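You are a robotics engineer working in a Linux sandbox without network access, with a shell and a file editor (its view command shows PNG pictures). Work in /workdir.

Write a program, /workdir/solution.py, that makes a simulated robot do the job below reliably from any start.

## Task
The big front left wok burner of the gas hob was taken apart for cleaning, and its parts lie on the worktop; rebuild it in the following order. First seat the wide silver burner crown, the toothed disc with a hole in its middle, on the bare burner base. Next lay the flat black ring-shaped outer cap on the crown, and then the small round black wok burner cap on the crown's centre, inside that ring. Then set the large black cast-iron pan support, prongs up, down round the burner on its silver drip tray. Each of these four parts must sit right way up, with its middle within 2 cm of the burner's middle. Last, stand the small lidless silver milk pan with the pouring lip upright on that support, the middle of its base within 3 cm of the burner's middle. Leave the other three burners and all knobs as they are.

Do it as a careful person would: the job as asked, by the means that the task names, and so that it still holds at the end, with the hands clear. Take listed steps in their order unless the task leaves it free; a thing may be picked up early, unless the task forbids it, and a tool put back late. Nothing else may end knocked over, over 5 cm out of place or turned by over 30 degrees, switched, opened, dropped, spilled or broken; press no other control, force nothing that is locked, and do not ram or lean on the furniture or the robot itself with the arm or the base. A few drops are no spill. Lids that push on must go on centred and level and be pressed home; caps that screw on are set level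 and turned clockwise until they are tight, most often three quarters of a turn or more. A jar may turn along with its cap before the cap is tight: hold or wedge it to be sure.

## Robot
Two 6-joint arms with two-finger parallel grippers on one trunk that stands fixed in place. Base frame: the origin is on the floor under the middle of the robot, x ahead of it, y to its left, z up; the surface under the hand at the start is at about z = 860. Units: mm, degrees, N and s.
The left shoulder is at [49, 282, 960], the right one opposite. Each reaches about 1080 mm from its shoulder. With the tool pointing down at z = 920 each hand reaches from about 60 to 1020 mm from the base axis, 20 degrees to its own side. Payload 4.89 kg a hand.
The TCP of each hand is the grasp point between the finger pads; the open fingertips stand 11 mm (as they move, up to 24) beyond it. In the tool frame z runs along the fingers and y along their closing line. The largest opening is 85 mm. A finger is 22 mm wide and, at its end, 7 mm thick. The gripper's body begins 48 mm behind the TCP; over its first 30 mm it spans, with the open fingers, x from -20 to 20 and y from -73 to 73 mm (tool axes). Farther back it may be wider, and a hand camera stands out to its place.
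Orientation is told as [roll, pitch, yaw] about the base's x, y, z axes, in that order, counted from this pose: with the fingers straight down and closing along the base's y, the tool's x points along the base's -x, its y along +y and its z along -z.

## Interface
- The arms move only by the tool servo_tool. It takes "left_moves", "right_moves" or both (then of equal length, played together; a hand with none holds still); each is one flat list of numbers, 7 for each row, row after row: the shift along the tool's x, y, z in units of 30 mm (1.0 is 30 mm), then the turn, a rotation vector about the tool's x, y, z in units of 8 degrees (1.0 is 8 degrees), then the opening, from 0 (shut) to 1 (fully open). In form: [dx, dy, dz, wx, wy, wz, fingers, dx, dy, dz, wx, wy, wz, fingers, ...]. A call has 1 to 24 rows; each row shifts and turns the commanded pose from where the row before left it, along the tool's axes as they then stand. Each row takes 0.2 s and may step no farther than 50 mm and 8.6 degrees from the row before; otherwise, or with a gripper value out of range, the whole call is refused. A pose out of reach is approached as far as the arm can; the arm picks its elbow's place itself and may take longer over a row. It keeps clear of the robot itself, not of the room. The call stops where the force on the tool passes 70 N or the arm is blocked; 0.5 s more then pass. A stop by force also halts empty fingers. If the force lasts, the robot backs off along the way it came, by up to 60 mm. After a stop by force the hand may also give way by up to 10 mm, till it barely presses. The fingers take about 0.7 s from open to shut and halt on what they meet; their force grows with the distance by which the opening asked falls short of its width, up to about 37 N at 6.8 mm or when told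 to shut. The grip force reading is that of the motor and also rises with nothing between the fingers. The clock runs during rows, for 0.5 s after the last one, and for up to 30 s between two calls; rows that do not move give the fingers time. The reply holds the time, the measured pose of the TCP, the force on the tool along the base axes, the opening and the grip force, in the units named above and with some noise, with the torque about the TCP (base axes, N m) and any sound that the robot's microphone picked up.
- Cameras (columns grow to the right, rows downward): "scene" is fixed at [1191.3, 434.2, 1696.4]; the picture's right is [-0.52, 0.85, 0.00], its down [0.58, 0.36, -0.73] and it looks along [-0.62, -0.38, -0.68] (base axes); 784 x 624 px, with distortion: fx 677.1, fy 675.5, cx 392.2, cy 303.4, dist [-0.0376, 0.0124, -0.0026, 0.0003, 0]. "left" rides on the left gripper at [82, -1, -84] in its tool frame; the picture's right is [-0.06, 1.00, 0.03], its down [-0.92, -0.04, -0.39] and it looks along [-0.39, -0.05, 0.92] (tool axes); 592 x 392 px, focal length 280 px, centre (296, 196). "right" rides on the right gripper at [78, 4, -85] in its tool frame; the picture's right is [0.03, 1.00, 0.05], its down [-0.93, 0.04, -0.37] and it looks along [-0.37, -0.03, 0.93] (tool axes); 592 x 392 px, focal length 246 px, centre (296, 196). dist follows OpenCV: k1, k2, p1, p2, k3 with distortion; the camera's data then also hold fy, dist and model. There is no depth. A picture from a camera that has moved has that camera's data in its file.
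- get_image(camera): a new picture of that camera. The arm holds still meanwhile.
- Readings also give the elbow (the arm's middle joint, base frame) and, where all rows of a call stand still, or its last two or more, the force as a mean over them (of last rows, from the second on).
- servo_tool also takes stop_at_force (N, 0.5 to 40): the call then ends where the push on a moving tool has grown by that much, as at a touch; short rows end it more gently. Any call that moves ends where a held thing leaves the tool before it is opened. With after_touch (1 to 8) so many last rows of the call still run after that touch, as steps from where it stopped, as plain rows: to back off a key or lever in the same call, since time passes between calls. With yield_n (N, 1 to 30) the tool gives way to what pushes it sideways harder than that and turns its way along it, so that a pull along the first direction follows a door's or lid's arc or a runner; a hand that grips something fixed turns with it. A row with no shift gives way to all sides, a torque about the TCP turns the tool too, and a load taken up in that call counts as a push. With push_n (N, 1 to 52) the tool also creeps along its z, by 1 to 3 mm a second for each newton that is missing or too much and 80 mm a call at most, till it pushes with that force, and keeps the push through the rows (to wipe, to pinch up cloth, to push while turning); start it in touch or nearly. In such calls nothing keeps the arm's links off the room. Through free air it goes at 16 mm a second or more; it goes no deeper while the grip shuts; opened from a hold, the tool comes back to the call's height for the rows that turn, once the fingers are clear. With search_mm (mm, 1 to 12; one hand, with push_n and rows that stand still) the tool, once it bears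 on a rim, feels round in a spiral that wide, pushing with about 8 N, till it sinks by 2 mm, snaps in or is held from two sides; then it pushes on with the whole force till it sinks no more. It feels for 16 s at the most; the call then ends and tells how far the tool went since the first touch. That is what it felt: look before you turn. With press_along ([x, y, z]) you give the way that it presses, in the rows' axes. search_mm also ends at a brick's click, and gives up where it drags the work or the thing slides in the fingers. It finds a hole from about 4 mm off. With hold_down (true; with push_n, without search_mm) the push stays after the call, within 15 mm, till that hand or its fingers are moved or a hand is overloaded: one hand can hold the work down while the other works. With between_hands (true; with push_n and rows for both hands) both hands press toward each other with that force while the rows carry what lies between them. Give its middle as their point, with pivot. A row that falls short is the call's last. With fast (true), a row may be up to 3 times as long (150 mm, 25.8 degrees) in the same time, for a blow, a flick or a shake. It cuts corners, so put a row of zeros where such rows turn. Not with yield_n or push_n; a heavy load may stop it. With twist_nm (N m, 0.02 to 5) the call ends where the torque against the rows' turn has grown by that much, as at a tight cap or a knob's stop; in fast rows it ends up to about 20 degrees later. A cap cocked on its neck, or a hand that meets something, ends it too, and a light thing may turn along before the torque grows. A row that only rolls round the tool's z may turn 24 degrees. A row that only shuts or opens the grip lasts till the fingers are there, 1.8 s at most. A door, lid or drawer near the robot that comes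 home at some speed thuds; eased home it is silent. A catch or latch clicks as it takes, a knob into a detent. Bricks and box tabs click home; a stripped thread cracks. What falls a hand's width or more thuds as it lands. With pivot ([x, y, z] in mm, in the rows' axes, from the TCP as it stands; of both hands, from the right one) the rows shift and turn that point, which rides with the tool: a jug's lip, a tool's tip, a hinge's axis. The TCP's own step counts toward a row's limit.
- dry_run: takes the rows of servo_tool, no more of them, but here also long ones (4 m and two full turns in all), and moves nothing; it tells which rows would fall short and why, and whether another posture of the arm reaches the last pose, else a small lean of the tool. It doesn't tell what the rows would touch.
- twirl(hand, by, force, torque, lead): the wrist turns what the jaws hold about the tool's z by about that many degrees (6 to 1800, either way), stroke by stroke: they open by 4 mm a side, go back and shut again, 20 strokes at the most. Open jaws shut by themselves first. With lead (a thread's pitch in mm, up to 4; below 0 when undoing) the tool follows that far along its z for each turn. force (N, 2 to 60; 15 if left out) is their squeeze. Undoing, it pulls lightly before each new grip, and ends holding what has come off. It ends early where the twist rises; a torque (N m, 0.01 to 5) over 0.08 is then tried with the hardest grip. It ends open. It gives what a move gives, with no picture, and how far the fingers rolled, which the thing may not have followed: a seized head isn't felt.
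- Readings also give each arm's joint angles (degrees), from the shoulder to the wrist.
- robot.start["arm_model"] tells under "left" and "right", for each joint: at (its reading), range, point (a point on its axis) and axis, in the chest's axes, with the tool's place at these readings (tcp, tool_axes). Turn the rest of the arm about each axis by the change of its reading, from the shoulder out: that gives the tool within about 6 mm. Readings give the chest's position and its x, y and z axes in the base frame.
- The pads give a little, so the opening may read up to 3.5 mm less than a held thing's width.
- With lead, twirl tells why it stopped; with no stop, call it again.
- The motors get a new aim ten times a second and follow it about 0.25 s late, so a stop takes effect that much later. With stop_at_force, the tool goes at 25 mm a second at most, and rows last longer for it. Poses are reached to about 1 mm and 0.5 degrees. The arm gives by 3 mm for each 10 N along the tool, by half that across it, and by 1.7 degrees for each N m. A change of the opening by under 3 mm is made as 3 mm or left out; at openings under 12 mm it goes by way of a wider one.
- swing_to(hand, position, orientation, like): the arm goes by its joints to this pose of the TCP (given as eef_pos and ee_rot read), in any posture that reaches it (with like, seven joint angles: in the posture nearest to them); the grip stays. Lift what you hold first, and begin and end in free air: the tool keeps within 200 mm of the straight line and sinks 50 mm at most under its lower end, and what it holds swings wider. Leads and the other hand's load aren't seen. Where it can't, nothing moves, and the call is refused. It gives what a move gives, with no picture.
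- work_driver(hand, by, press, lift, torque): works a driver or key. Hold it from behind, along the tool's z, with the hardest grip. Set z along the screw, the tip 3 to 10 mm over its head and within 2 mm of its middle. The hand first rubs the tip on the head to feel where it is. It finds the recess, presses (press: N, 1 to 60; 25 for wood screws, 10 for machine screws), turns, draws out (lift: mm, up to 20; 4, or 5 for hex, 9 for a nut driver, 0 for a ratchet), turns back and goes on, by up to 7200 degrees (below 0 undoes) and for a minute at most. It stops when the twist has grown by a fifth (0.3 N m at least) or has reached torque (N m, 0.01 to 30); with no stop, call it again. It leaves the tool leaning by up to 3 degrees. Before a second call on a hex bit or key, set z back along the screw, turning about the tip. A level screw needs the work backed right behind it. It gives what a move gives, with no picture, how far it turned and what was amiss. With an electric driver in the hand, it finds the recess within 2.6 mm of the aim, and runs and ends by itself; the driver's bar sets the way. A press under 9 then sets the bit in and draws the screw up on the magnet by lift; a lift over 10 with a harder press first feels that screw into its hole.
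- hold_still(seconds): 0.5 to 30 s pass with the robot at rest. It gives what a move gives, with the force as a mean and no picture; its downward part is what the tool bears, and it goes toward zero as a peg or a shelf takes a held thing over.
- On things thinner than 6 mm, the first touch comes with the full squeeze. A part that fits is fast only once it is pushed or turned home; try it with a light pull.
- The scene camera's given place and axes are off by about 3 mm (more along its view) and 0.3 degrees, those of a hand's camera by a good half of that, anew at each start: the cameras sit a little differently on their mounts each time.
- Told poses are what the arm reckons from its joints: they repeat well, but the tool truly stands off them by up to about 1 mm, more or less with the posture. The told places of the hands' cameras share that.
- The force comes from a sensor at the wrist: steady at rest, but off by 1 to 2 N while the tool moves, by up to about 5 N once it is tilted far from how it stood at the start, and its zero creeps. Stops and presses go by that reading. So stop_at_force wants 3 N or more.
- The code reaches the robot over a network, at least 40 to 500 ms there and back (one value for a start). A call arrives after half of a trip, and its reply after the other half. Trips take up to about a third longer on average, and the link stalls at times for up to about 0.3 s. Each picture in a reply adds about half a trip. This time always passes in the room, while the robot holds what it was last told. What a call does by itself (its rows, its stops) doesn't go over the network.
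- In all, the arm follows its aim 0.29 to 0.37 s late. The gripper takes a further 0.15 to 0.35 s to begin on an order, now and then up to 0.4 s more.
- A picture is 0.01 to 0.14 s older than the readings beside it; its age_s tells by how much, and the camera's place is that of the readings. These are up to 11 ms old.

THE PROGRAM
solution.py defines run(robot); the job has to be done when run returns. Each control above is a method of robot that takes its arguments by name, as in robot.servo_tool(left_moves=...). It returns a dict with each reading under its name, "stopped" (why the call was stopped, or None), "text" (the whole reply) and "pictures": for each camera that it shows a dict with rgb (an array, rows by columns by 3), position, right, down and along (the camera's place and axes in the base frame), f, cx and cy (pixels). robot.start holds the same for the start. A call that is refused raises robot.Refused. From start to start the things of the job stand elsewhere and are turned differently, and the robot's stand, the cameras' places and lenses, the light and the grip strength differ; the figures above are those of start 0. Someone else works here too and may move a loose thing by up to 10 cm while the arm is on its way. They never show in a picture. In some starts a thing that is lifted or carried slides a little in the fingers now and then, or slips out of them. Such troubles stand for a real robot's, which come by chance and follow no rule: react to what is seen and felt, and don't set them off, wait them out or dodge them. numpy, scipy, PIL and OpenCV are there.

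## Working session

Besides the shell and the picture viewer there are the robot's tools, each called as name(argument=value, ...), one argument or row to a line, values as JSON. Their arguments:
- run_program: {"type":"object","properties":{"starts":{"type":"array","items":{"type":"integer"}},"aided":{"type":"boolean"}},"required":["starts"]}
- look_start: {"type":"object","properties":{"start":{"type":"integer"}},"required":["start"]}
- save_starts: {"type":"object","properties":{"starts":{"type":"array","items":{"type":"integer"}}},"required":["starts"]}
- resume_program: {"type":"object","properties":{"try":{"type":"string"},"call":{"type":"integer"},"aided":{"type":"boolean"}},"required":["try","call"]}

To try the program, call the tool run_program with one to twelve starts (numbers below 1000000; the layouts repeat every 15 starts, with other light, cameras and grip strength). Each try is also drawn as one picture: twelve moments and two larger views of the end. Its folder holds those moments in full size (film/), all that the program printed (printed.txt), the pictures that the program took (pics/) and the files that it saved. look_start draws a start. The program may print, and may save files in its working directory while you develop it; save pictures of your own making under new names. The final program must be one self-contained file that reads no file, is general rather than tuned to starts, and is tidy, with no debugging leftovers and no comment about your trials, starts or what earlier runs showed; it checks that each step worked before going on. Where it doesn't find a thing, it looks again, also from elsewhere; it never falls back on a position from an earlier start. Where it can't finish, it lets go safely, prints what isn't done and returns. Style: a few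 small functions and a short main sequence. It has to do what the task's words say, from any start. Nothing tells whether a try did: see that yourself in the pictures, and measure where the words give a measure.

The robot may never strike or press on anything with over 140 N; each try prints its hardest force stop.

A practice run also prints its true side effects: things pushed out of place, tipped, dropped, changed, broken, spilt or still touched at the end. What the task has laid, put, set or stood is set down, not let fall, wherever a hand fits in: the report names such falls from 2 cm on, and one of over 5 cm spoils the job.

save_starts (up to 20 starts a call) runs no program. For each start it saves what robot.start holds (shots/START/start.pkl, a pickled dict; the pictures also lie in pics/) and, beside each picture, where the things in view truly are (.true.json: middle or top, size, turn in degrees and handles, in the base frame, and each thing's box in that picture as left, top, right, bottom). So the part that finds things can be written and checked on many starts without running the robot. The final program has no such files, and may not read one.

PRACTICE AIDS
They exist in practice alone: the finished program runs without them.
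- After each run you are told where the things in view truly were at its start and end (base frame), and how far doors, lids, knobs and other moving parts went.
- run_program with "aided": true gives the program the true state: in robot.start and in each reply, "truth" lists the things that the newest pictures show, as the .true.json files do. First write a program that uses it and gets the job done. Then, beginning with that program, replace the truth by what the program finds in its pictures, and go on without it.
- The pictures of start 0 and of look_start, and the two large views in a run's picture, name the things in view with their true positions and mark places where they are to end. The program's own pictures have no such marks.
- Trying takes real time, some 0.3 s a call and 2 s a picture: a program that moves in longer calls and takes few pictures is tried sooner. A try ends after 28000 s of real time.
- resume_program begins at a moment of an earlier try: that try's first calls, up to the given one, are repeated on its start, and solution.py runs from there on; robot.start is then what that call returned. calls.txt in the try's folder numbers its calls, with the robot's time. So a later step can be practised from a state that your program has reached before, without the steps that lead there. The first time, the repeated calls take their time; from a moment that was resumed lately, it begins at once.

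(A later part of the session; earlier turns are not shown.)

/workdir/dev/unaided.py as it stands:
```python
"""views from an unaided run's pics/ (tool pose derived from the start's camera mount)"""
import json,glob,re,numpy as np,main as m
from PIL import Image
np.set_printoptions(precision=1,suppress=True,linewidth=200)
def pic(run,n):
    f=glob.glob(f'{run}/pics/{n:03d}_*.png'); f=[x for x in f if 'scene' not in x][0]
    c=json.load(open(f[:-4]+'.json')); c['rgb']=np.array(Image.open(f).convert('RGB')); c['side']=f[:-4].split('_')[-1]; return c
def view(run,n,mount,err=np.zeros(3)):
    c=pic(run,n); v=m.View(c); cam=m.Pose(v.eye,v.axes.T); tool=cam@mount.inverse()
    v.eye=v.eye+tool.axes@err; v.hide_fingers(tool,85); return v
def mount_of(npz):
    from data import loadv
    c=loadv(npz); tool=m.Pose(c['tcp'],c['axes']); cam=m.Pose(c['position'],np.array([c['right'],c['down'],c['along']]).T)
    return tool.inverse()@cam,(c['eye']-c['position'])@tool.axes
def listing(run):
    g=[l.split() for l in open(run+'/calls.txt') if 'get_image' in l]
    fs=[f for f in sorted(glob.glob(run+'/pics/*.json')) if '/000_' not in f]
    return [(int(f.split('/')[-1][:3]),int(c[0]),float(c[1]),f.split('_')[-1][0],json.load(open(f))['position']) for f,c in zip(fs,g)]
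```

run_program(
  starts=[45008,45009,45010,45011,45012,45013,45014],
)

```text
start 45008: the program ran to its end; ended at 466 s after 263 calls; force stops 0; side effects: none; picture: runs/050_start45008/film.png
truly, at the start (base frame, mm): wok burner crown middle [464.0, 201.0, 874.0], turned 84.0 degrees; wok burner base top [884.0, 131.0, 930.0], turned -91.0 degrees; ring-shaped outer burner cap middle [616.0, 9.0, 862.0], turned 44.0 degrees; wok burner head top [464.0, 201.0, 880.0], turned 84.0 degrees; wok burner cap middle [654.0, -257.0, 865.0], turned 120.0 degrees; large pan support middle [547.0, 402.0, 888.0], turned 81.0 degrees; wok burner drip tray top [884.0, 131.0, 918.0], turned -91.0 degrees; milk pan middle [578.0, -489.0, 909.0], turned -74.0 degrees; wok burner top [547.0, 402.0, 915.0], turned 82.0 degrees; battery middle [779.0, 319.0, 891.0], turned -140.0 degrees; battery middle [794.0, 417.0, 891.0], turned -118.0 degrees; battery drawer middle [798.0, 144.0, 876.0], slid to 0.0 (shut 0.0, open 82.0); sponge middle [533.0, 598.0, 876.0]; back right burner knob middle [790.0, -152.0, 939.0], turned to 0.0 degrees (shut 0.0, open 180.0); back left burner knob middle [791.0, -91.0, 939.0], turned to 0.0 degrees (shut 0.0, open 180.0); small burner knob middle [789.0, -213.0, 939.0], turned to 0.0 degrees (shut 0.0, open 180.0)
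truly, at the end (base frame, mm): wok burner crown middle [884.0, 131.0, 944.0], turned 143.0 degrees; wok burner base top [884.0, 131.0, 930.0], turned -91.0 degrees; ring-shaped outer burner cap middle [883.0, 130.0, 950.0], turned -6.0 degrees; wok burner head top [884.0, 131.0, 950.0], turned 143.0 degrees; large pan support middle [885.0, 130.0, 946.0], turned -25.0 degrees; wok burner drip tray top [884.0, 131.0, 918.0], turned -91.0 degrees; milk pan middle [871.0, 58.0, 1023.0], turned -100.0 degrees; wok burner top [885.0, 130.0, 973.0], turned -24.0 degrees; sponge middle [533.0, 598.0, 876.0]; measuring jug middle [488.0, -806.0, 933.0], turned -91.0 degrees
truly, parts that move: battery drawer slides from 0 (shut) to 82 (open) mm: 0 at the start, 0 to 0 on the way, 0 at the end; back right burner knob turns from 0 (shut) to 180 (open) degrees: 0 at the start, 0 to 0 on the way, 0 at the end; back left burner knob turns from 0 (shut) to 180 (open) degrees: 0 at the start, 0 to 0 on the way, 0 at the end; small burner knob turns from 0 (shut) to 180 (open) degrees: 0 at the start, 0 to 0 on the way, 0 at the end; back right burner knob top slides from 0 (shut) to 3 (open) mm: -0 at the start, -0 to -0 on the way, -0 at the end; back left burner knob top slides from 0 (shut) to 3 (open) mm: -0 at the start, -0 to -0 on the way, -0 at the end; wok burner knob turns from 0 (shut) to 180 (open) degrees: 0 at the start, 0 to 0 on the way, 0 at the end; small burner knob top slides from 0 (shut) to 3 (open) mm: -0 at the start, -0 to -0 on the way, -0 at the end

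start 45009: the program ran to its end; ended at 330 s after 169 calls; force stops 0; side effects: none; picture: runs/050_start45009/film.png
truly, at the start (base frame, mm): wok burner crown middle [574.0, 144.0, 865.0], turned -1.0 degrees; wok burner base top [904.0, 201.0, 920.0], turned -88.0 degrees; ring-shaped outer burner cap middle [635.0, -60.0, 852.0], turned -64.0 degrees; wok burner head top [574.0, 144.0, 870.0], turned -1.0 degrees; wok burner cap middle [501.0, -354.0, 855.0], turned -69.0 degrees; large pan support middle [507.0, 423.0, 878.0], turned 128.0 degrees; wok burner drip tray top [904.0, 201.0, 908.0], turned -88.0 degrees; milk pan middle [685.0, -491.0, 900.0], turned -75.0 degrees; wok burner top [507.0, 423.0, 906.0], turned 129.0 degrees; battery drawer middle [818.0, 210.0, 867.0], slid to 0.0 (shut 0.0, open 82.0); wok burner knob middle [821.0, 36.0, 929.0], turned to 0.0 degrees (shut 0.0, open 180.0); wok burner knob top middle [821.0, 36.0, 916.0], slid to -0.0 (shut 0.0, open 3.0); battery middle [784.0, 432.0, 881.0], turned -69.0 degrees; back left burner knob middle [823.0, -25.0, 929.0], turned to 0.0 degrees (shut 0.0, open 180.0); back left burner knob top middle [823.0, -25.0, 916.0], slid to -0.0 (shut 0.0, open 3.0)
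truly, at the end (base frame, mm): wok burner crown middle [903.0, 201.0, 935.0], turned 57.0 degrees; wok burner base top [904.0, 201.0, 920.0], turned -88.0 degrees; ring-shaped outer burner cap middle [903.0, 201.0, 940.0], turned -12.0 degrees; wok burner head top [903.0, 201.0, 940.0], turned 57.0 degrees; large pan support middle [904.0, 202.0, 936.0], turned 65.0 degrees; milk pan middle [876.0, 132.0, 1013.0], turned -110.0 degrees; wok burner top [904.0, 202.0, 964.0], turned 66.0 degrees; measuring jug middle [552.0, -715.0, 923.0], turned -142.0 degrees
truly, parts that move: battery drawer slides from 0 (shut) to 82 (open) mm: 0 at the start, 0 to 0 on the way, 0 at the end; wok burner knob turns from 0 (shut) to 180 (open) degrees: 0 at the start, 0 to 0 on the way, 0 at the end; wok burner knob top slides from 0 (shut) to 3 (open) mm: -0 at the start, -0 to -0 on the way, -0 at the end; back left burner knob turns from 0 (shut) to 180 (open) degrees: 0 at the start, 0 to 0 on the way, 0 at the end; back left burner knob top slides from 0 (shut) to 3 (open) mm: -0 at the start, -0 to -0 on the way, -0 at the end; small burner knob turns from 0 (shut) to 180 (open) degrees: 0 at the start, 0 to 0 on the way, 0 at the end; back right burner knob turns from 0 (shut) to 180 (open) degrees: 0 at the start, 0 to 0 on the way, 0 at the end; small burner knob top slides from 0 (shut) to 3 (open) mm: -0 at the start, -0 to -0 on the way, -0 at the end

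start 45010: the program ran to its end; ended at 354 s after 190 calls; force stops 0; side effects: none; picture: runs/050_start45010/film.png
truly, at the start (base frame, mm): wok burner crown middle [577.0, 17.0, 879.0], turned 112.0 degrees; wok burner base top [909.0, 54.0, 935.0], turned -95.0 degrees; ring-shaped outer burner cap middle [584.0, -138.0, 867.0], turned 96.0 degrees; wok burner head top [577.0, 17.0, 885.0], turned 112.0 degrees; wok burner cap middle [469.0, -322.0, 869.0], turned -156.0 degrees; large pan support middle [658.0, 369.0, 893.0], turned -10.0 degrees; wok burner drip tray top [909.0, 54.0, 923.0], turned -95.0 degrees; milk pan middle [597.0, -529.0, 914.0], turned -80.0 degrees; wok burner top [658.0, 369.0, 920.0], turned -9.0 degrees; small burner knob middle [787.0, -281.0, 944.0], turned to 0.0 degrees (shut 0.0, open 180.0); battery middle [827.0, 274.0, 896.0], turned -133.0 degrees; small burner knob top middle [787.0, -281.0, 931.0], slid to -0.0 (shut 0.0, open 3.0); back right burner knob middle [793.0, -221.0, 944.0], turned to 0.0 degrees (shut 0.0, open 180.0); back right burner knob top middle [793.0, -221.0, 931.0], slid to -0.0 (shut 0.0, open 3.0); battery drawer middle [824.0, 74.0, 881.0], slid to 0.0 (shut 0.0, open 82.0); back left burner knob middle [798.0, -160.0, 944.0], turned to 0.0 degrees (shut 0.0, open 180.0)
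truly, at the end (base frame, mm): wok burner crown middle [909.0, 53.0, 949.0], turned 139.0 degrees; wok burner base top [909.0, 54.0, 935.0], turned -95.0 degrees; ring-shaped outer burner cap middle [908.0, 54.0, 954.0], turned 148.0 degrees; wok burner head top [909.0, 53.0, 955.0], turned 139.0 degrees; large pan support middle [909.0, 53.0, 951.0], turned -35.0 degrees; milk pan middle [893.0, -22.0, 1028.0], turned -100.0 degrees; wok burner top [909.0, 53.0, 978.0], turned -34.0 degrees; sponge middle [643.0, 600.0, 881.0]
truly, parts that move: small burner knob turns from 0 (shut) to 180 (open) degrees: 0 at the start, 0 to 0 on the way, 0 at the end; small burner knob top slides from 0 (shut) to 3 (open) mm: -0 at the start, -0 to -0 on the way, -0 at the end; back right burner knob turns from 0 (shut) to 180 (open) degrees: 0 at the start, 0 to 0 on the way, 0 at the end; back right burner knob top slides from 0 (shut) to 3 (open) mm: -0 at the start, -0 to -0 on the way, -0 at the end; battery drawer slides from 0 (shut) to 82 (open) mm: 0 at the start, 0 to 0 on the way, 0 at the end; back left burner knob turns from 0 (shut) to 180 (open) degrees: 0 at the start, 0 to 0 on the way, 0 at the end; back left burner knob top slides from 0 (shut) to 3 (open) mm: -0 at the start, -0 to -0 on the way, -0 at the end; wok burner knob turns from 0 (shut) to 180 (open) degrees: 0 at the start, 0 to 0 on the way, 0 at the end

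start 45011: the program ran to its end; ended at 422 s after 211 calls; force stops 0; side effects: none; picture: runs/050_start45011/film.png
truly, at the start (base frame, mm): wok burner crown middle [602.0, 171.0, 869.0], turned 128.0 degrees; wok burner base top [875.0, 212.0, 925.0], turned -87.0 degrees; ring-shaped outer burner cap middle [496.0, -46.0, 857.0], turned 67.0 degrees; wok burner head top [602.0, 171.0, 874.0], turned 128.0 degrees; wok burner cap middle [542.0, -241.0, 859.0], turned -121.0 degrees; large pan support middle [554.0, 439.0, 882.0], turned -113.0 degrees; wok burner drip tray top [875.0, 212.0, 913.0], turned -87.0 degrees; milk pan middle [557.0, -472.0, 904.0], turned -105.0 degrees; wok burner top [554.0, 439.0, 910.0], turned -112.0 degrees; small burner knob middle [803.0, -137.0, 933.0], turned to 0.0 degrees (shut 0.0, open 180.0); back right burner knob middle [800.0, -76.0, 933.0], turned to 0.0 degrees (shut 0.0, open 180.0); battery drawer middle [788.0, 220.0, 871.0], slid to 0.0 (shut 0.0, open 82.0); wok burner knob middle [793.0, 45.0, 933.0], turned to 0.0 degrees (shut 0.0, open 180.0); small burner knob top middle [803.0, -137.0, 921.0], slid to -0.0 (shut 0.0, open 3.0)
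truly, at the end (base frame, mm): wok burner crown middle [875.0, 212.0, 939.0], turned 132.0 degrees; wok burner base top [875.0, 212.0, 925.0], turned -87.0 degrees; ring-shaped outer burner cap middle [875.0, 211.0, 944.0], turned 96.0 degrees; wok burner head top [875.0, 212.0, 944.0], turned 132.0 degrees; large pan support middle [875.0, 211.0, 940.0], turned -135.0 degrees; milk pan middle [847.0, 142.0, 1017.0], turned -110.0 degrees; wok burner top [875.0, 211.0, 968.0], turned -134.0 degrees; sponge middle [457.0, 749.0, 871.0]; measuring jug middle [595.0, -774.0, 927.0], turned -72.0 degrees
truly, parts that move: small burner knob turns from 0 (shut) to 180 (open) degrees: 0 at the start, 0 to 0 on the way, 0 at the end; back right burner knob turns from 0 (shut) to 180 (open) degrees: 0 at the start, 0 to 0 on the way, 0 at the end; battery drawer slides from 0 (shut) to 82 (open) mm: 0 at the start, 0 to 0 on the way, 0 at the end; wok burner knob turns from 0 (shut) to 180 (open) degrees: 0 at the start, 0 to 0 on the way, 0 at the end; small burner knob top slides from 0 (shut) to 3 (open) mm: -0 at the start, -0 to -0 on the way, -0 at the end; back right burner knob top slides from 0 (shut) to 3 (open) mm: -0 at the start, -0 to -0 on the way, -0 at the end; back left burner knob turns from 0 (shut) to 180 (open) degrees: 0 at the start, 0 to 0 on the way, 0 at the end; back left burner knob top slides from 0 (shut) to 3 (open) mm: -0 at the start, -0 to -0 on the way, -0 at the end

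start 45012: the program ran to its end; ended at 381 s after 189 calls; force stops 0; side effects: none; picture: runs/050_start45012/film.png
truly, at the start (base frame, mm): wok burner crown middle [536.0, 142.0, 871.0], turned 0.0 degrees; wok burner base top [935.0, 165.0, 926.0], turned -93.0 degrees; ring-shaped outer burner cap middle [638.0, -19.0, 858.0], turned -87.0 degrees; wok burner head top [536.0, 142.0, 876.0], turned 0.0 degrees; wok burner cap middle [553.0, -152.0, 861.0], turned 62.0 degrees; large pan support middle [599.0, 350.0, 884.0], turned 161.0 degrees; wok burner drip tray top [935.0, 165.0, 914.0], turned -93.0 degrees; milk pan middle [552.0, -410.0, 906.0], turned -85.0 degrees; wok burner top [599.0, 350.0, 912.0], turned 162.0 degrees; battery middle [835.0, 465.0, 887.0], turned -36.0 degrees
truly, at the end (base frame, mm): wok burner crown middle [936.0, 165.0, 941.0], turned 22.0 degrees; ring-shaped outer burner cap middle [936.0, 166.0, 946.0], turned 16.0 degrees; wok burner head top [936.0, 165.0, 946.0], turned 22.0 degrees; large pan support middle [935.0, 166.0, 942.0], turned -155.0 degrees; milk pan middle [895.0, 101.0, 1019.0], turned -120.0 degrees; wok burner top [935.0, 166.0, 970.0], turned -154.0 degrees; measuring jug middle [505.0, -784.0, 929.0], turned -98.0 degrees; sponge middle [594.0, 709.0, 873.0]
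truly, parts that move: small burner knob turns from 0 (shut) to 180 (open) degrees: 0 at the start, 0 to 0 on the way, 0 at the end; back right burner knob turns from 0 (shut) to 180 (open) degrees: 0 at the start, 0 to 0 on the way, 0 at the end; small burner knob top slides from 0 (shut) to 3 (open) mm: -0 at the start, -0 to -0 on the way, -0 at the end; back right burner knob top slides from 0 (shut) to 3 (open) mm: -0 at the start, -0 to -0 on the way, -0 at the end; back left burner knob turns from 0 (shut) to 180 (open) degrees: 0 at the start, 0 to 0 on the way, 0 at the end; back left burner knob top slides from 0 (shut) to 3 (open) mm: -0 at the start, -0 to -0 on the way, -0 at the end; wok burner knob turns from 0 (shut) to 180 (open) degrees: 0 at the start, 0 to 0 on the way, 0 at the end; battery drawer slides from 0 (shut) to 82 (open) mm: 0 at the start, 0 to 0 on the way, 0 at the end

start 45013: the program ran to its end; ended at 637 s after 289 calls; force stops 0; side effects: none; picture: runs/050_start45013/film.png
truly, at the start (base frame, mm): wok burner crown middle [629.0, 145.0, 864.0], turned 176.0 degrees; wok burner base top [909.0, 206.0, 920.0], turned -86.0 degrees; ring-shaped outer burner cap middle [650.0, -151.0, 852.0], turned -9.0 degrees; wok burner head top [629.0, 145.0, 870.0], turned 176.0 degrees; wok burner cap middle [500.0, -275.0, 854.0], turned -154.0 degrees; large pan support middle [582.0, 404.0, 878.0], turned 72.0 degrees; wok burner drip tray top [909.0, 206.0, 908.0], turned -86.0 degrees; milk pan middle [559.0, -506.0, 899.0], turned -86.0 degrees; wok burner top [582.0, 404.0, 905.0], turned 73.0 degrees; small burner knob middle [845.0, -145.0, 929.0], turned to 0.0 degrees (shut 0.0, open 180.0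); small burner knob top middle [845.0, -145.0, 916.0], slid to -0.0 (shut 0.0, open 3.0); back right burner knob middle [840.0, -84.0, 929.0], turned to 0.0 degrees (shut 0.0, open 180.0); battery drawer middle [822.0, 212.0, 866.0], slid to 0.0 (shut 0.0, open 82.0); back right burner knob top middle [840.0, -84.0, 916.0], slid to -0.0 (shut 0.0, open 3.0); battery middle [777.0, 471.0, 881.0], turned -46.0 degrees; battery middle [848.0, 383.0, 881.0], turned -128.0 degrees
truly, at the end (base frame, mm): wok burner crown middle [909.0, 206.0, 934.0], turned -108.0 degrees; wok burner base top [909.0, 206.0, 920.0], turned -86.0 degrees; ring-shaped outer burner cap middle [909.0, 206.0, 940.0], turned 62.0 degrees; wok burner head top [909.0, 206.0, 940.0], turned -108.0 degrees; large pan support middle [910.0, 205.0, 936.0], turned 175.0 degrees; milk pan middle [872.0, 143.0, 1013.0], turned -120.0 degrees; wok burner top [910.0, 205.0, 963.0], turned 176.0 degrees; sponge middle [484.0, 649.0, 866.0]; measuring jug middle [609.0, -783.0, 922.0], turned -119.0 degrees
truly, parts that move: small burner knob turns from 0 (shut) to 180 (open) degrees: 0 at the start, 0 to 0 on the way, 0 at the end; small burner knob top slides from 0 (shut) to 3 (open) mm: -0 at the start, -0 to -0 on the way, -0 at the end; back right burner knob turns from 0 (shut) to 180 (open) degrees: 0 at the start, 0 to 0 on the way, 0 at the end; battery drawer slides from 0 (shut) to 82 (open) mm: 0 at the start, 0 to 0 on the way, 0 at the end; back right burner knob top slides from 0 (shut) to 3 (open) mm: -0 at the start, -0 to -0 on the way, -0 at the end; back left burner knob turns from 0 (shut) to 180 (open) degrees: 0 at the start, 0 to 0 on the way, 0 at the end; back left burner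 knob top slides from 0 (shut) to 3 (open) mm: -0 at the start, -0 to -0 on the way, -0 at the end; wok burner knob turns from 0 (shut) to 180 (open) degrees: 0 at the start, 0 to 0 on the way, 0 at the end

start 45014: the program ran to its end; ended at 363 s after 201 calls; force stops 0; side effects: none; picture: runs/050_start45014/film.png
truly, at the start (base frame, mm): wok burner crown middle [541.0, 119.0, 882.0], turned -130.0 degrees; wok burner base top [848.0, 219.0, 937.0], turned -84.0 degrees; ring-shaped outer burner cap middle [595.0, -33.0, 869.0], turned 96.0 degrees; wok burner head top [541.0, 119.0, 887.0], turned -130.0 degrees; wok burner cap middle [673.0, -260.0, 872.0], turned -5.0 degrees; large pan support middle [476.0, 413.0, 895.0], turned 135.0 degrees; wok burner drip tray top [848.0, 219.0, 925.0], turned -84.0 degrees; milk pan middle [523.0, -441.0, 917.0], turned -95.0 degrees; wok burner top [476.0, 413.0, 923.0], turned 136.0 degrees; small burner knob middle [792.0, -134.0, 946.0], turned to 0.0 degrees (shut 0.0, open 180.0); small burner knob top middle [792.0, -134.0, 933.0], slid to -0.0 (shut 0.0, open 3.0); back right burner knob middle [786.0, -73.0, 946.0], turned to 0.0 degrees (shut 0.0, open 180.0); back right burner knob top middle [786.0, -73.0, 933.0], slid to -0.0 (shut 0.0, open 3.0); back left burner knob middle [780.0, -12.0, 946.0], turned to 0.0 degrees (shut 0.0, open 180.0); back left burner knob top middle [780.0, -12.0, 933.0], slid to -0.0 (shut 0.0, open 3.0); wok burner knob middle [774.0, 48.0, 946.0], turned to 0.0 degrees (shut 0.0, open 180.0)
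truly, at the end (base frame, mm): wok burner crown middle [847.0, 218.0, 952.0], turned 10.0 degrees; ring-shaped outer burner cap middle [848.0, 217.0, 957.0], turned 95.0 degrees; wok burner head top [847.0, 218.0, 957.0], turned 10.0 degrees; large pan support middle [849.0, 219.0, 953.0], turned 105.0 degrees; milk pan middle [832.0, 146.0, 1030.0], turned -101.0 degrees; wok burner top [849.0, 219.0, 981.0], turned 106.0 degrees; sponge middle [442.0, 631.0, 884.0]; measuring jug middle [584.0, -818.0, 940.0], turned -60.0 degrees
truly, parts that move: small burner knob turns from 0 (shut) to 180 (open) degrees: 0 at the start, 0 to 0 on the way, 0 at the end; small burner knob top slides from 0 (shut) to 3 (open) mm: -0 at the start, -0 to -0 on the way, -0 at the end; back right burner knob turns from 0 (shut) to 180 (open) degrees: 0 at the start, 0 to 0 on the way, 0 at the end; back right burner knob top slides from 0 (shut) to 3 (open) mm: -0 at the start, -0 to -0 on the way, -0 at the end; back left burner knob turns from 0 (shut) to 180 (open) degrees: 0 at the start, 0 to 0 on the way, 0 at the end; back left burner knob top slides from 0 (shut) to 3 (open) mm: -0 at the start, -0 to -0 on the way, -0 at the end; wok burner knob turns from 0 (shut) to 180 (open) degrees: 0 at the start, 0 to 0 on the way, 0 at the end; battery drawer slides from 0 (shut) to 82 (open) mm: 0 at the start, 0 to 0 on the way, 0 at the end
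```

```bash
cd /workdir/dev && cat sheet.py seq.py; python seq.py '049_*' ; python seq.py '050_*'; for d in ../runs/049_* ../runs/050_*; do echo -n "$d printed: "; cat $d/printed.txt 2>/dev/null | wc -c; done; python sheet.py '049_*' '050_*'
```

```text
import glob,sys,numpy as np,cv2
from unaided import listing,pic
tiles=[];ends=[]
for pat in sys.argv[1:]:
  for run in sorted(glob.glob(f'../runs/{pat}')):
    L=listing(run)
    # last left picture over the burner before the last pan grasp
    k=max(i for i,(n,c,t,s,p) in enumerate(L[:-4]) if s=='l' and p[0]>700 and 1165<p[2]<1235)
    for idx,out in ((k,tiles),(len(L)-1,ends)):
        im=pic(run,L[idx][0])['rgb'][:,:,::-1].copy()
        im=im[0:300,100:400] if True else im
        im=np.clip(255*(im/255.)**0.6,0,255).astype(np.uint8)
        cv2.putText(im,run.split('start')[1],(5,20),0,0.7,(0,255,255),2); out.append(im)
def sheet(t,name):
    while len(t)%5: t.append(t[0]*0)
    cv2.imwrite(name,np.vstack([np.hstack(t[i:i+5]) for i in range(0,len(t),5)]))
sheet(tiles,'/tmp/caps.png');sheet(ends,'/tmp/ends.png')
import glob,sys,numpy as np
from unaided import listing
for pat in sys.argv[1:]:
  for run in sorted(glob.glob(f'../runs/{pat}')):
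    L=listing(run)
    print(run.split('start')[1],len(L),' '.join(f"{n}{s}({p[0]/10:.0f},{p[1]/10:.0f},{p[2]/10-86:.0f})" for n,c,t,s,p in L[9:]));print()
45000 44 28l(40,16,24) 30l(40,5,24) 34l(40,17,19) 40l(40,17,11) 48l(80,2,22) 58l(81,12,23) 61l(80,5,23) 65r(53,-11,24) 68r(53,-22,24) 73l(54,-8,18) 80l(54,-8,11) 88l(78,6,22) 97l(81,12,22) 99l(80,5,23) 104r(36,-13,24) 106r(36,-24,24) 111l(36,-11,17) 117l(36,-11,10) 124l(82,13,21) 133l(81,12,23) 135l(80,5,23) 138l(47,41,29) 140l(47,27,30) 143l(44,39,22) 149l(44,39,14) 156l(76,8,26) 165l(77,15,34) 167l(73,3,33) 171r(39,-32,28) 173r(39,-45,28) 176r(46,-48,25) 182r(46,-48,17) 189r(86,-3,32) 199l(76,16,37) 201l(73,4,37)

45001 44 28l(46,24,24) 30l(46,13,24) 34l(45,24,19) 40l(45,24,11) 48l(80,32,23) 58l(83,32,24) 60l(83,24,24) 64r(43,2,24) 67r(43,-9,24) 73l(40,-1,18) 80l(40,-1,11) 88l(78,28,22) 97l(83,32,24) 99l(83,25,24) 104r(46,-12,24) 106r(46,-23,24) 111l(47,-12,18) 117l(46,-12,11) 124l(81,32,22) 133l(83,32,24) 135l(83,25,24) 138l(41,48,30) 140l(41,35,30) 143l(38,36,22) 149l(38,36,14) 156l(77,25,27) 165l(78,35,35) 167l(77,22,35) 171r(59,-25,28) 173r(59,-38,28) 176r(67,-40,26) 182r(67,-40,18) 189r(83,20,33) 199l(77,35,38) 201l(76,22,38)

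45002 73 28l(56,22,23) 30l(56,11,23) 34l(55,22,18) 40l(55,22,11) 48l(80,11,22) 58l(82,18,23) 61l(80,10,22) 65r(46,-3,23) 68r(46,-14,23) 74l(48,-2,18) 81l(48,-2,10) 89l(82,6,22) 98l(82,17,22) 101l(81,11,22) 105r(58,-15,23) 107r(58,-27,23) 112l(58,-16,17) 118l(58,-16,10) 125l(80,14,21) 134l(82,17,22) 136l(81,11,22) 139l(42,45,29) 141l(42,31,29) 144l(38,37,21) 150l(38,37,14) 159l(42,45,29) 161l(42,31,29) 165r(42,-46,43) 167r(42,-16,43) 169r(67,-14,42) 172l(42,46,43) 175l(71,34,43) 177l(69,12,42) 179l(42,15,43) 181l(52,28,29) 183l(52,14,29) 186l(82,17,23) 188l(82,10,22) 191l(53,30,21) 200l(52,28,29) 202l(52,14,29) 205r(42,-46,43) 208r(42,-16,43) 210r(67,-14,42) 213l(42,46,43) 215l(71,34,43) 217l(69,11,42) 220l(42,15,43) 222l(47,26,29) 224l(46,12,29) 226l(82,17,23) 228l(81,11,22) 232l(45,14,21) 237l(45,14,14) 244l(80,21,26) 253l(78,21,34) 255l(75,8,33) 258r(54,-42,27) 260r(54,-54,27) 263r(61,-57,25) 269r(61,-57,17) 275r(87,4,32) 285l(76,21,36) 287l(74,9,36)

45003 74 28l(53,41,23) 30l(53,30,24) 34l(52,42,18) 40l(52,42,11) 48l(77,32,23) 58l(81,32,24) 60l(81,24,24) 62l(56,10,24) 65l(56,-1,24) 69l(55,11,18) 77l(55,11,10) 84l(77,33,22) 94l(82,32,24) 96l(82,25,24) 99l(38,12,24) 101l(38,1,24) 104l(37,10,18) 110l(37,10,10) 118l(77,28,22) 123l(77,28,21) 129l(78,28,21) 135l(78,28,21) 140l(78,29,21) 146l(78,28,22) 151l(79,29,22) 157l(79,28,22) 163l(80,29,23) 171l(82,32,24) 173l(82,25,24) 176r(42,-47,43) 179r(42,-17,44) 181r(68,-14,43) 184l(42,46,44) 186l(71,34,43) 189l(67,12,42) 191l(42,15,44) 193l(79,16,23) 195l(78,8,23) 197l(82,32,24) 200l(82,25,24) 203l(76,13,23) 209l(76,13,16) 213l(77,28,22) 218l(77,28,21) 227l(82,32,24) 229l(82,25,24) 233l(76,28,26) 238l(76,28,19) 242l(77,28,22) 251l(82,32,24) 253l(82,25,24) 255l(44,60,30) 258l(44,47,30) 261l(41,52,21) 266l(40,52,14) 273l(77,36,26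) 282l(77,35,35) 284l(76,22,35) 287r(47,-28,28) 289r(47,-41,28) 292r(58,-44,25) 298r(58,-44,17) 304r(81,21,32) 314l(77,35,38) 317l(75,22,38)

45004 44 28l(46,24,24) 30l(46,13,24) 34l(43,19,19) 40l(44,19,12) 48l(78,25,23) 58l(82,25,24) 60l(81,18,24) 63l(52,6,24) 65l(52,-5,24) 69l(48,0,19) 77l(48,0,11) 84l(77,26,23) 94l(82,25,24) 96l(81,18,24) 100r(38,-16,24) 102r(38,-27,24) 107l(38,-17,18) 113l(38,-17,11) 121l(81,28,22) 130l(82,25,24) 132l(81,18,24) 135l(49,44,30) 137l(49,30,30) 140l(46,37,22) 146l(46,37,15) 153l(75,24,27) 162l(77,29,36) 164l(75,15,35) 168r(41,-32,28) 170r(41,-45,28) 173r(51,-48,25) 179r(51,-48,17) 186r(84,13,32) 196l(76,28,39) 198l(74,16,38)

45005 69 28l(48,17,25) 30l(48,6,25) 34l(51,19,20) 40l(51,19,12) 49l(48,17,25) 52l(48,6,25) 56r(42,-47,44) 58r(42,-17,44) 61r(66,-15,43) 65l(42,46,45) 67l(72,35,45) 70l(68,13,43) 73l(42,15,45) 75l(52,18,25) 78l(52,7,25) 80l(80,16,29) 83l(77,7,29) 87l(53,19,20) 93l(53,19,12) 101l(80,5,24) 110l(81,15,24) 113l(80,8,24) 117r(50,-3,24) 119r(50,-14,24) 124l(52,-0,19) 131l(52,-1,12) 138l(80,4,23) 143l(80,4,23) 153l(82,15,24) 155l(80,8,24) 158r(53,-23,24) 161r(53,-34,24) 165l(53,-22,18) 171l(54,-22,11) 178l(80,13,22) 184l(82,15,24) 186l(81,8,24) 190l(89,18,28) 195l(91,18,21) 203l(82,15,24) 205l(81,8,24) 208l(83,2,28) 214l(84,2,20) 218l(80,13,22) 227l(82,14,24) 229l(80,8,24) 231l(47,39,31) 233l(47,25,31) 237l(42,31,23) 242l(43,31,15) 249l(77,5,28) 257l(77,18,35) 259l(74,6,35) 263r(42,-37,28) 265r(42,-50,28) 268r(46,-51,26) 273r(46,-51,18) 280r(86,1,33) 290l(76,19,38) 292l(73,7,37)

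45006 44 28l(45,24,24) 30l(45,13,24) 34l(44,24,19) 40l(44,24,11) 48l(80,31,23) 58l(83,31,24) 60l(82,23,23) 64r(46,4,24) 67r(46,-7,24) 73l(43,-2,18) 80l(43,-2,11) 88l(79,25,22) 97l(84,31,24) 99l(83,24,24) 103r(44,-9,24) 105r(44,-20,24) 110l(45,-10,18) 116l(45,-9,11) 123l(81,28,22) 133l(84,31,24) 135l(83,24,24) 137l(42,55,30) 139l(42,41,30) 143l(38,48,22) 148l(38,48,15) 155l(78,22,27) 165l(78,34,35) 167l(77,21,35) 170r(58,-13,28) 173r(58,-26,28) 176r(67,-29,26) 182r(67,-29,18) 188r(84,19,33) 199l(78,34,38) 201l(76,21,38)

45007 45 28l(42,19,23) 30l(42,8,23) 34l(42,19,18) 40l(42,19,11) 48l(79,28,22) 59l(83,28,23) 61l(82,21,23) 65r(44,3,23) 68r(44,-9,23) 73l(46,5,18) 81l(46,5,10) 89l(78,26,22) 95l(78,26,21) 104l(83,28,23) 106l(83,21,23) 110r(49,-10,23) 112r(49,-21,23) 117l(50,-10,17) 123l(50,-10,10) 130l(80,22,21) 140l(83,28,23) 142l(83,21,23) 144l(49,47,29) 146l(49,33,29) 150l(46,43,21) 155l(46,43,14) 162l(78,31,26) 171l(78,32,34) 173l(77,18,34) 177r(56,-31,28) 179r(56,-43,28) 182r(66,-45,25) 188r(66,-45,17) 195r(83,16,32) 205l(78,31,37) 207l(76,19,37)

45008 77 28l(40,25,24) 30l(40,15,24) 34l(38,24,19) 40l(38,24,11) 48l(81,8,23) 58l(82,18,23) 61l(81,10,23) 63l(55,6,24) 66l(55,-5,24) 69l(52,1,18) 77l(52,1,11) 85l(82,21,22) 94l(82,17,23) 97l(81,11,23) 101r(59,-20,24) 103r(59,-31,24) 108l(59,-19,17) 114l(59,-19,10) 121l(80,11,21) 130l(82,17,23) 132l(81,11,23) 135l(47,47,30) 137l(47,33,30) 140l(53,29,22) 149l(47,47,30) 152l(47,33,30) 155r(42,-47,44) 157r(42,-17,44) 159r(66,-15,43) 163l(42,46,44) 165l(71,34,44) 167l(67,12,42) 169l(42,15,44) 172l(52,49,30) 174l(52,35,30) 176l(82,17,23) 178l(81,11,23) 182l(58,31,22) 187l(58,31,15) 194l(78,18,27) 203l(77,21,34) 205l(74,8,34) 209r(49,-35,28) 211r(49,-48,28) 214r(59,-51,25) 220r(59,-50,18) 227r(49,-35,28) 229r(49,-48,28) 233r(60,-49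,25) 238r(59,-49,18) 246r(50,-34,28) 248r(50,-46,28) 250r(42,-47,44) 252r(42,-17,44) 254r(66,-15,43) 258l(42,46,44) 260l(71,34,44) 262l(67,12,42) 264l(42,15,44) 267r(51,-28,28) 269r(51,-40,28) 273l(77,21,34) 275l(74,8,34) 279r(60,-43,25) 285r(60,-43,18) 291r(87,4,33) 301l(76,21,37) 303l(74,9,37)

45009 44 28l(52,20,23) 30l(52,9,23) 34l(51,19,18) 40l(51,19,10) 48l(83,16,21) 58l(84,24,22) 61l(84,16,22) 65r(58,-1,22) 68r(58,-12,23) 74l(59,2,17) 81l(59,1,10) 88l(82,22,21) 98l(85,24,22) 100l(84,17,22) 104r(44,-30,23) 106r(44,-41,22) 112l(44,-30,16) 118l(44,-30,9) 126l(83,17,20) 135l(85,24,22) 137l(84,17,22) 139l(44,49,29) 141l(44,35,29) 145l(42,35,21) 150l(42,35,13) 157l(80,24,25) 166l(79,28,33) 169l(78,14,33) 172r(60,-35,26) 174r(60,-48,26) 178r(69,-51,24) 183r(69,-51,16) 190r(87,12,31) 200l(80,27,36) 202l(78,15,36)

45010 49 28l(52,7,25) 30l(52,-4,25) 34l(50,7,18) 40l(49,7,11) 48l(81,7,22) 58l(83,10,23) 60l(81,4,23) 64r(52,-8,25) 67r(52,-19,25) 72l(52,-5,18) 79l(52,-6,10) 87l(81,6,22) 96l(83,10,23) 98l(82,3,23) 102r(40,-27,25) 104r(40,-38,25) 109l(39,-25,17) 115l(40,-25,9) 122l(81,3,20) 132l(83,10,23) 134l(82,4,23) 137l(80,4,26) 143l(81,3,18) 147l(80,3,20) 156l(83,10,23) 158l(82,3,23) 161l(58,43,30) 163l(59,30,31) 166l(54,39,22) 172l(54,39,14) 179l(81,12,27) 188l(77,14,33) 190l(74,2,33) 193r(51,-39,29) 196r(51,-52,29) 199r(60,-54,26) 204r(60,-55,19) 211r(89,-4,34) 221l(77,14,37) 223l(75,2,37)

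45011 59 28l(54,23,24) 30l(54,12,24) 34l(53,21,18) 40l(53,21,11) 48l(80,25,22) 58l(82,25,23) 60l(82,18,23) 65r(44,1,23) 67r(44,-11,23) 72l(45,3,18) 80l(45,3,10) 88l(80,26,22) 97l(83,25,23) 99l(82,18,23) 104r(49,-19,23) 106r(49,-30,23) 111l(49,-18,18) 117l(49,-19,10) 124l(80,21,22) 133l(83,25,23) 135l(82,18,23) 138l(48,51,29) 140l(48,37,29) 143l(45,48,22) 149l(45,48,14) 156l(80,29,26) 165l(78,29,35) 167l(76,15,34) 171r(52,-34,27) 173r(52,-47,27) 176r(55,-49,24) 182r(55,-49,17) 190r(52,-34,27) 192r(52,-47,27) 194r(43,-47,43) 196r(43,-17,43) 198r(68,-15,43) 202l(42,46,44) 204l(72,34,43) 206l(69,12,42) 208l(42,15,44) 212r(52,-26,27) 214r(52,-39,27) 217l(78,29,35) 219l(76,15,34) 224r(56,-41,24) 229r(56,-41,17) 236r(84,12,31) 246l(77,29,37) 248l(75,16,37)

45012 49 28l(47,20,24) 30l(47,9,24) 34l(45,20,18) 41l(45,20,10) 48l(47,20,24) 51l(47,9,24) 54l(44,18,18) 61l(44,18,10) 68l(84,15,22) 79l(85,22,22) 81l(84,14,22) 85r(58,4,23) 88r(58,-7,23) 93l(59,7,18) 100l(59,7,10) 107l(86,10,22) 117l(85,22,22) 119l(85,15,22) 123r(50,-9,23) 125r(50,-20,23) 130l(49,-8,16) 136l(49,-8,9) 143l(84,20,20) 148l(85,20,19) 157l(86,22,22) 159l(85,15,22) 162l(52,42,30) 164l(52,28,29) 167l(49,39,22) 173l(49,39,14) 179l(83,11,26) 189l(80,26,33) 191l(78,12,33) 194r(49,-27,27) 196r(48,-40,27) 200r(56,-43,24) 205r(56,-43,17) 212r(89,8,32) 222l(79,25,35) 224l(77,13,35)

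45013 88 28l(57,20,23) 30l(57,9,22) 34l(56,20,18) 41l(56,20,10) 49l(84,15,21) 60l(84,25,22) 63l(83,17,21) 67r(59,-9,23) 70r(59,-20,23) 75l(56,-13,17) 87r(58,-9,23) 89r(59,-20,23) 91r(42,-46,43) 94r(42,-17,43) 96r(67,-14,43) 100l(42,46,42) 102l(71,34,42) 104l(69,12,41) 107l(42,15,43) 111r(59,-14,23) 113r(59,-25,23) 117l(84,25,21) 119l(83,17,22) 123l(61,-12,17) 130l(61,-12,9) 137l(82,19,21) 146l(84,25,21) 148l(84,18,22) 152r(44,-21,23) 154r(44,-33,23) 159l(44,-21,16) 164l(44,-21,8) 171l(84,15,20) 180l(85,24,21) 182l(84,18,21) 185l(51,47,28) 187l(51,33,28) 190l(48,43,21) 196l(48,43,13) 203l(51,47,29) 205l(51,33,29) 209r(42,-46,43) 211r(42,-17,43) 213r(67,-14,42) 216l(42,46,43) 219l(71,34,42) 221l(68,12,41) 223l(42,15,42) 225l(52,44,28) 227l(52,30,28) 229l(85,24,21) 232l(84,18,22) 235l(48,39,21) 240l(48,40,13) 248l(52,44,29) 250l(52,30,29) 253r(42,-46,43) 255r(42,-16,43) 258r(67,-14,43) 261l(42,46,42) 263l(71,34,42) 265l(69,11,41) 267l(42,15,43) 269l(51,36,28) 272l(51,22,28) 274l(85,24,22) 276l(84,18,22) 279l(56,40,21) 284l(56,40,13) 291l(80,21,25) 300l(79,28,33) 302l(77,15,33) 305r(48,-36,27) 307r(48,-49,27) 310r(57,-52,25) 316r(57,-52,17) 322r(87,12,32) 332l(79,28,35) 334l(77,16,35)

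45014 58 27l(49,17,25) 29l(49,6,25) 33l(48,18,20) 40l(49,17,25) 43l(49,6,25) 47r(42,-47,44) 49r(42,-17,44) 52r(66,-15,43) 56l(42,46,45) 58l(72,34,44) 61l(68,12,43) 63l(42,15,45) 66l(53,21,25) 68l(53,10,25) 71l(79,27,30) 73l(78,17,30) 77l(66,19,20) 83l(66,19,12) 91l(77,25,24) 100l(81,25,25) 103l(80,18,25) 107r(54,2,24) 109r(54,-9,24) 114l(51,-4,19) 121l(51,-4,12) 128l(76,21,23) 137l(81,25,25) 139l(80,18,24) 143r(61,-20,24) 145r(62,-32,24) 150l(72,-23,20) 155l(73,-24,12) 160l(87,27,24) 169l(81,25,25) 171l(80,18,25) 174l(41,48,30) 176l(41,34,31) 179l(40,33,23) 185l(40,33,15) 191l(74,19,27) 200l(77,29,36) 202l(75,15,36) 206r(46,-30,28) 208r(47,-43,28) 211r(53,-46,26) 217r(53,-46,18) 223r(83,13,33) 233l(76,29,39) 236l(74,16,39)

../runs/049_start45000 printed: 0
../runs/049_start45001 printed: 0
../runs/049_start45002 printed: 0
../runs/049_start45003 printed: 0
../runs/049_start45004 printed: 0
../runs/049_start45005 printed: 0
../runs/049_start45006 printed: 0
../runs/049_start45007 printed: 0
../runs/050_start45008 printed: 0
../runs/050_start45009 printed: 0
../runs/050_start45010 printed: 0
../runs/050_start45011 printed: 0
../runs/050_start45012 printed: 0
../runs/050_start45013 printed: 0
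../runs/050_start45014 printed: 0
```

View /tmp/caps.png

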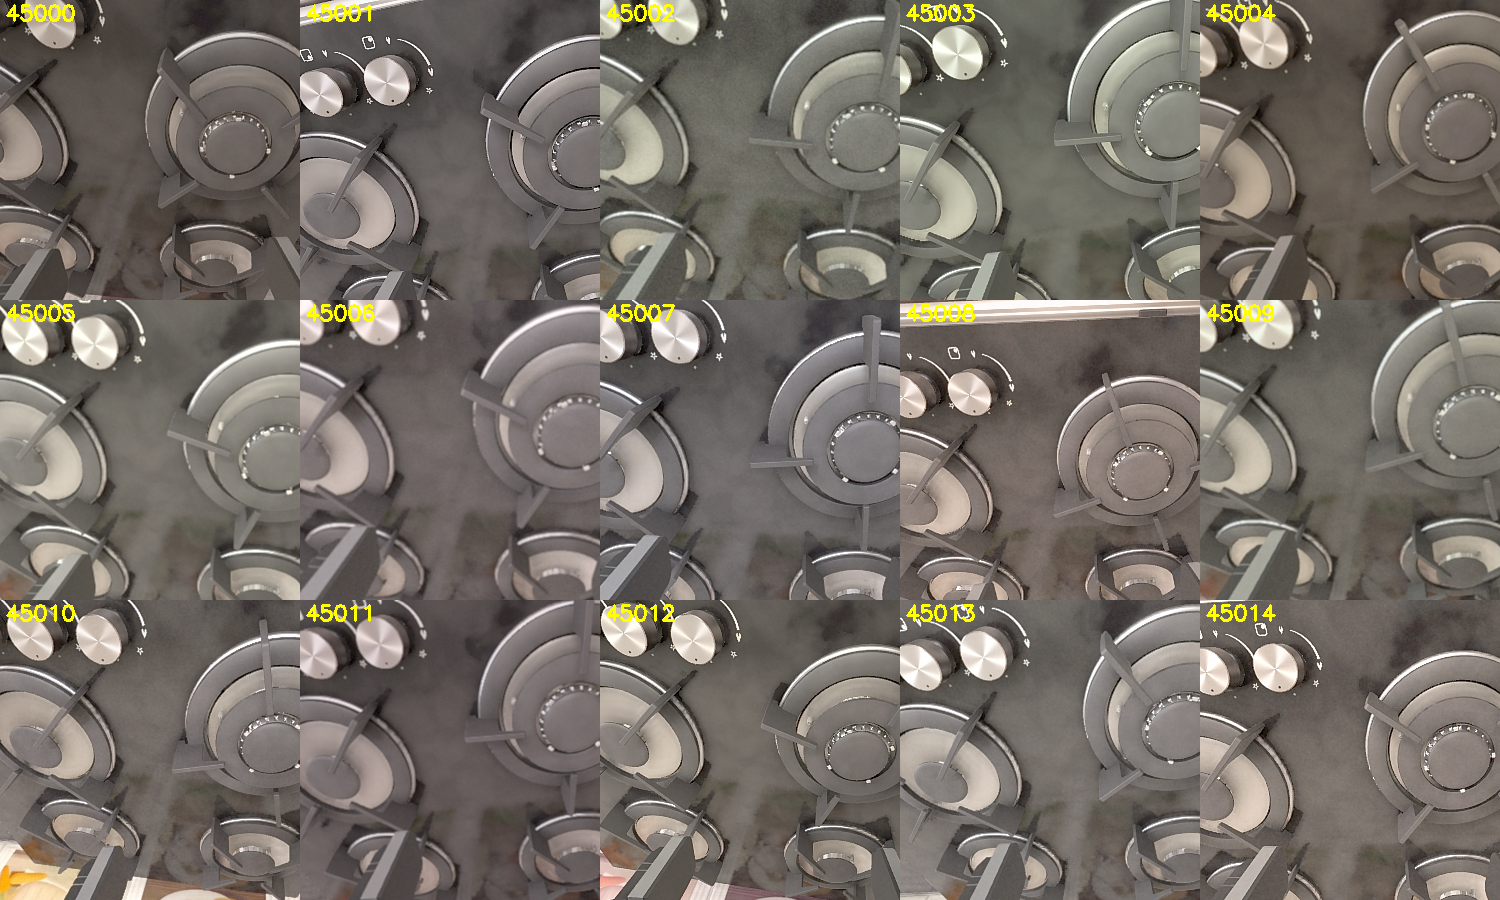

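View /tmp/ends.png

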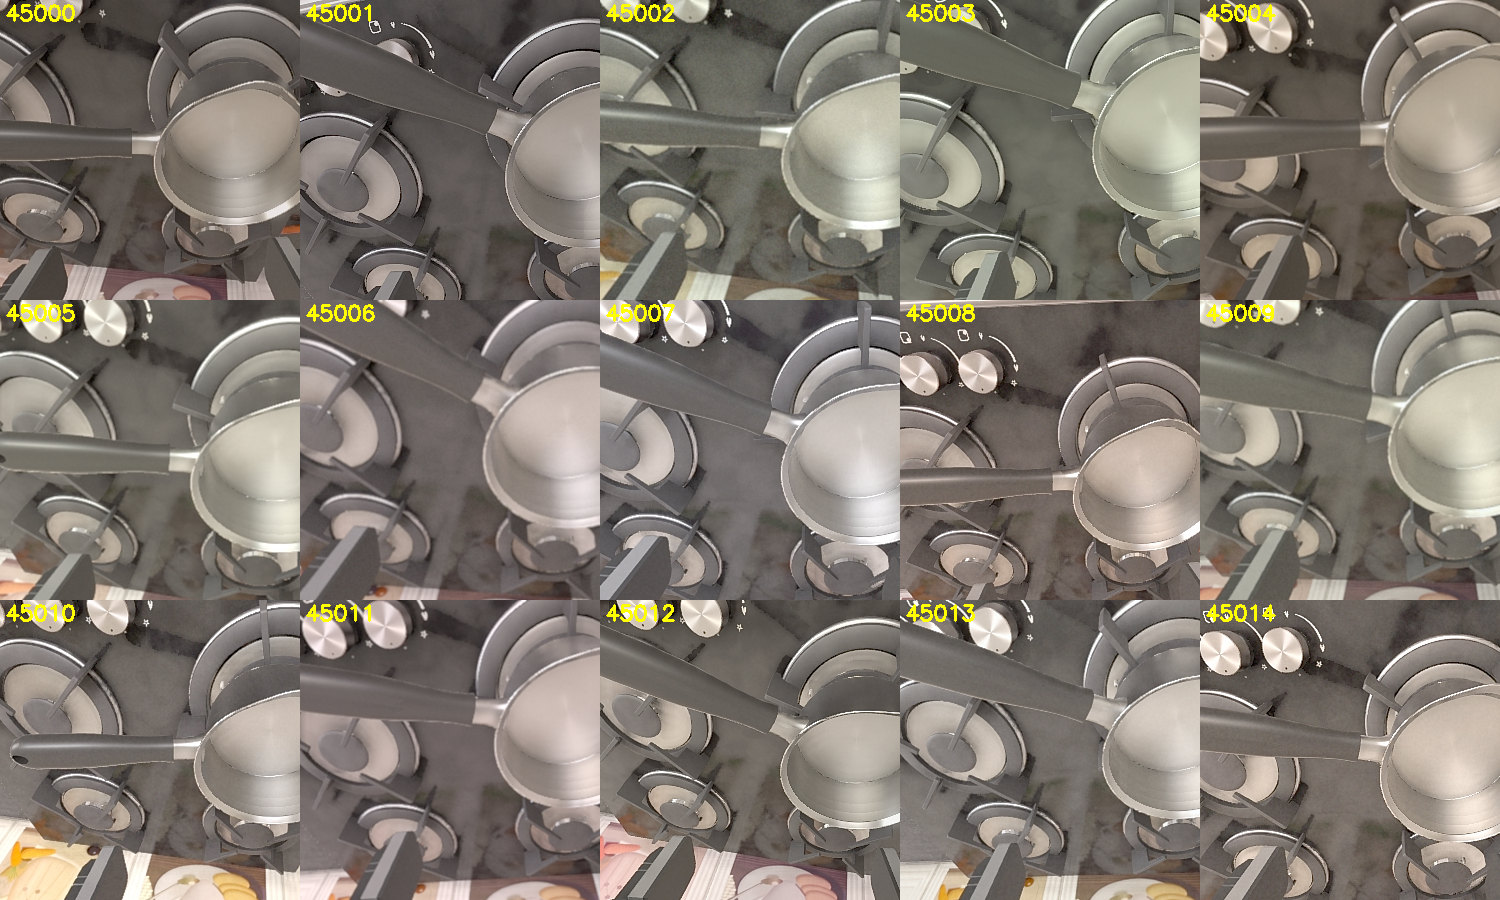

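```bash
cd /workdir/dev && python - <<'E'
import numpy as np,cv2
from unaided import listing,pic
def sheet(run,ns,name,cols=4):
    t=[]
    for n in ns:
        im=pic(run,n)['rgb'][:,:,::-1].copy()
        im=np.clip(255*(im/255.)**0.6,0,255).astype(np.uint8)
        im=cv2.resize(im,(444,294))
        cv2.putText(im,str(n),(5,20),0,0.7,(0,255,255),2); t.append(im)
    while len(t)%cols: t.append(t[0]*0)
    cv2.imwrite(name,np.vstack([np.hstack(t[i:i+cols]) for i in range(0,len(t),cols)]))
sheet('../runs/049_start45003',[110,118,123,129,140,151,157,163,171,193,209,213,218,227,238,251],'/tmp/a.png')
sheet('../runs/049_start45005',[171,178,184,186,195,203,205,208,214,218,227,229],'/tmp/b.png')
sheet('../runs/050_start45010',[115,122,132,134,137,143,147,156],'/tmp/c.png')
E
sed -n 90,150p ../runs/049_start45003/calls.txt | cut -c1-200
```

```text
90 144.5 s servo_tool
91 145.6 s servo_tool
92 148.5 s servo_tool
93 150.2 s servo_tool
94 153.2 s servo_tool
95 153.3 s get_image
96 154.5 s servo_tool
97 156.2 s servo_tool
98 158.4 s servo_tool
99 159.9 s servo_tool
100 160.1 s get_image
101 161.3 s servo_tool
102 162.6 s servo_tool
103 164.7 s servo_tool
104 166.2 s servo_tool
105 166.3 s get_image
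106 167.5 s servo_tool
107 168.8 s servo_tool
108 170.9 s servo_tool
109 172.4 s servo_tool
110 172.5 s get_image
111 173.7 s servo_tool
112 175.0 s servo_tool
113 176.9 s servo_tool
114 178.4 s servo_tool
115 178.5 s get_image
116 179.7 s servo_tool
117 181.0 s servo_tool
118 183.0 s servo_tool
119 184.5 s servo_tool
120 184.6 s get_image
121 185.8 s servo_tool
122 187.1 s servo_tool
123 188.9 s servo_tool
124 190.4 s servo_tool
125 190.6 s get_image
126 191.8 s servo_tool
127 193.1 s servo_tool
128 195.0 s servo_tool
129 196.5 s servo_tool
130 196.6 s get_image
131 197.8 s servo_tool
132 199.3 s servo_tool
133 201.1 s servo_tool
134 202.5 s servo_tool
135 202.6 s get_image
136 203.6 s servo_tool
137 204.7 s servo_tool
138 208.4 s servo_tool
139 210.4 s servo_tool
140 211.7 s servo_tool
141 213.2 s servo_tool
142 213.3 s get_image
143 214.8 s servo_tool
144 214.9 s get_image
145 219.6 s servo_tool
146 221.3 s servo_tool
147 221.4 s get_image
148 224.0 s servo_tool
149 224.2 s get_image
150 226.6 s servo_tool
```

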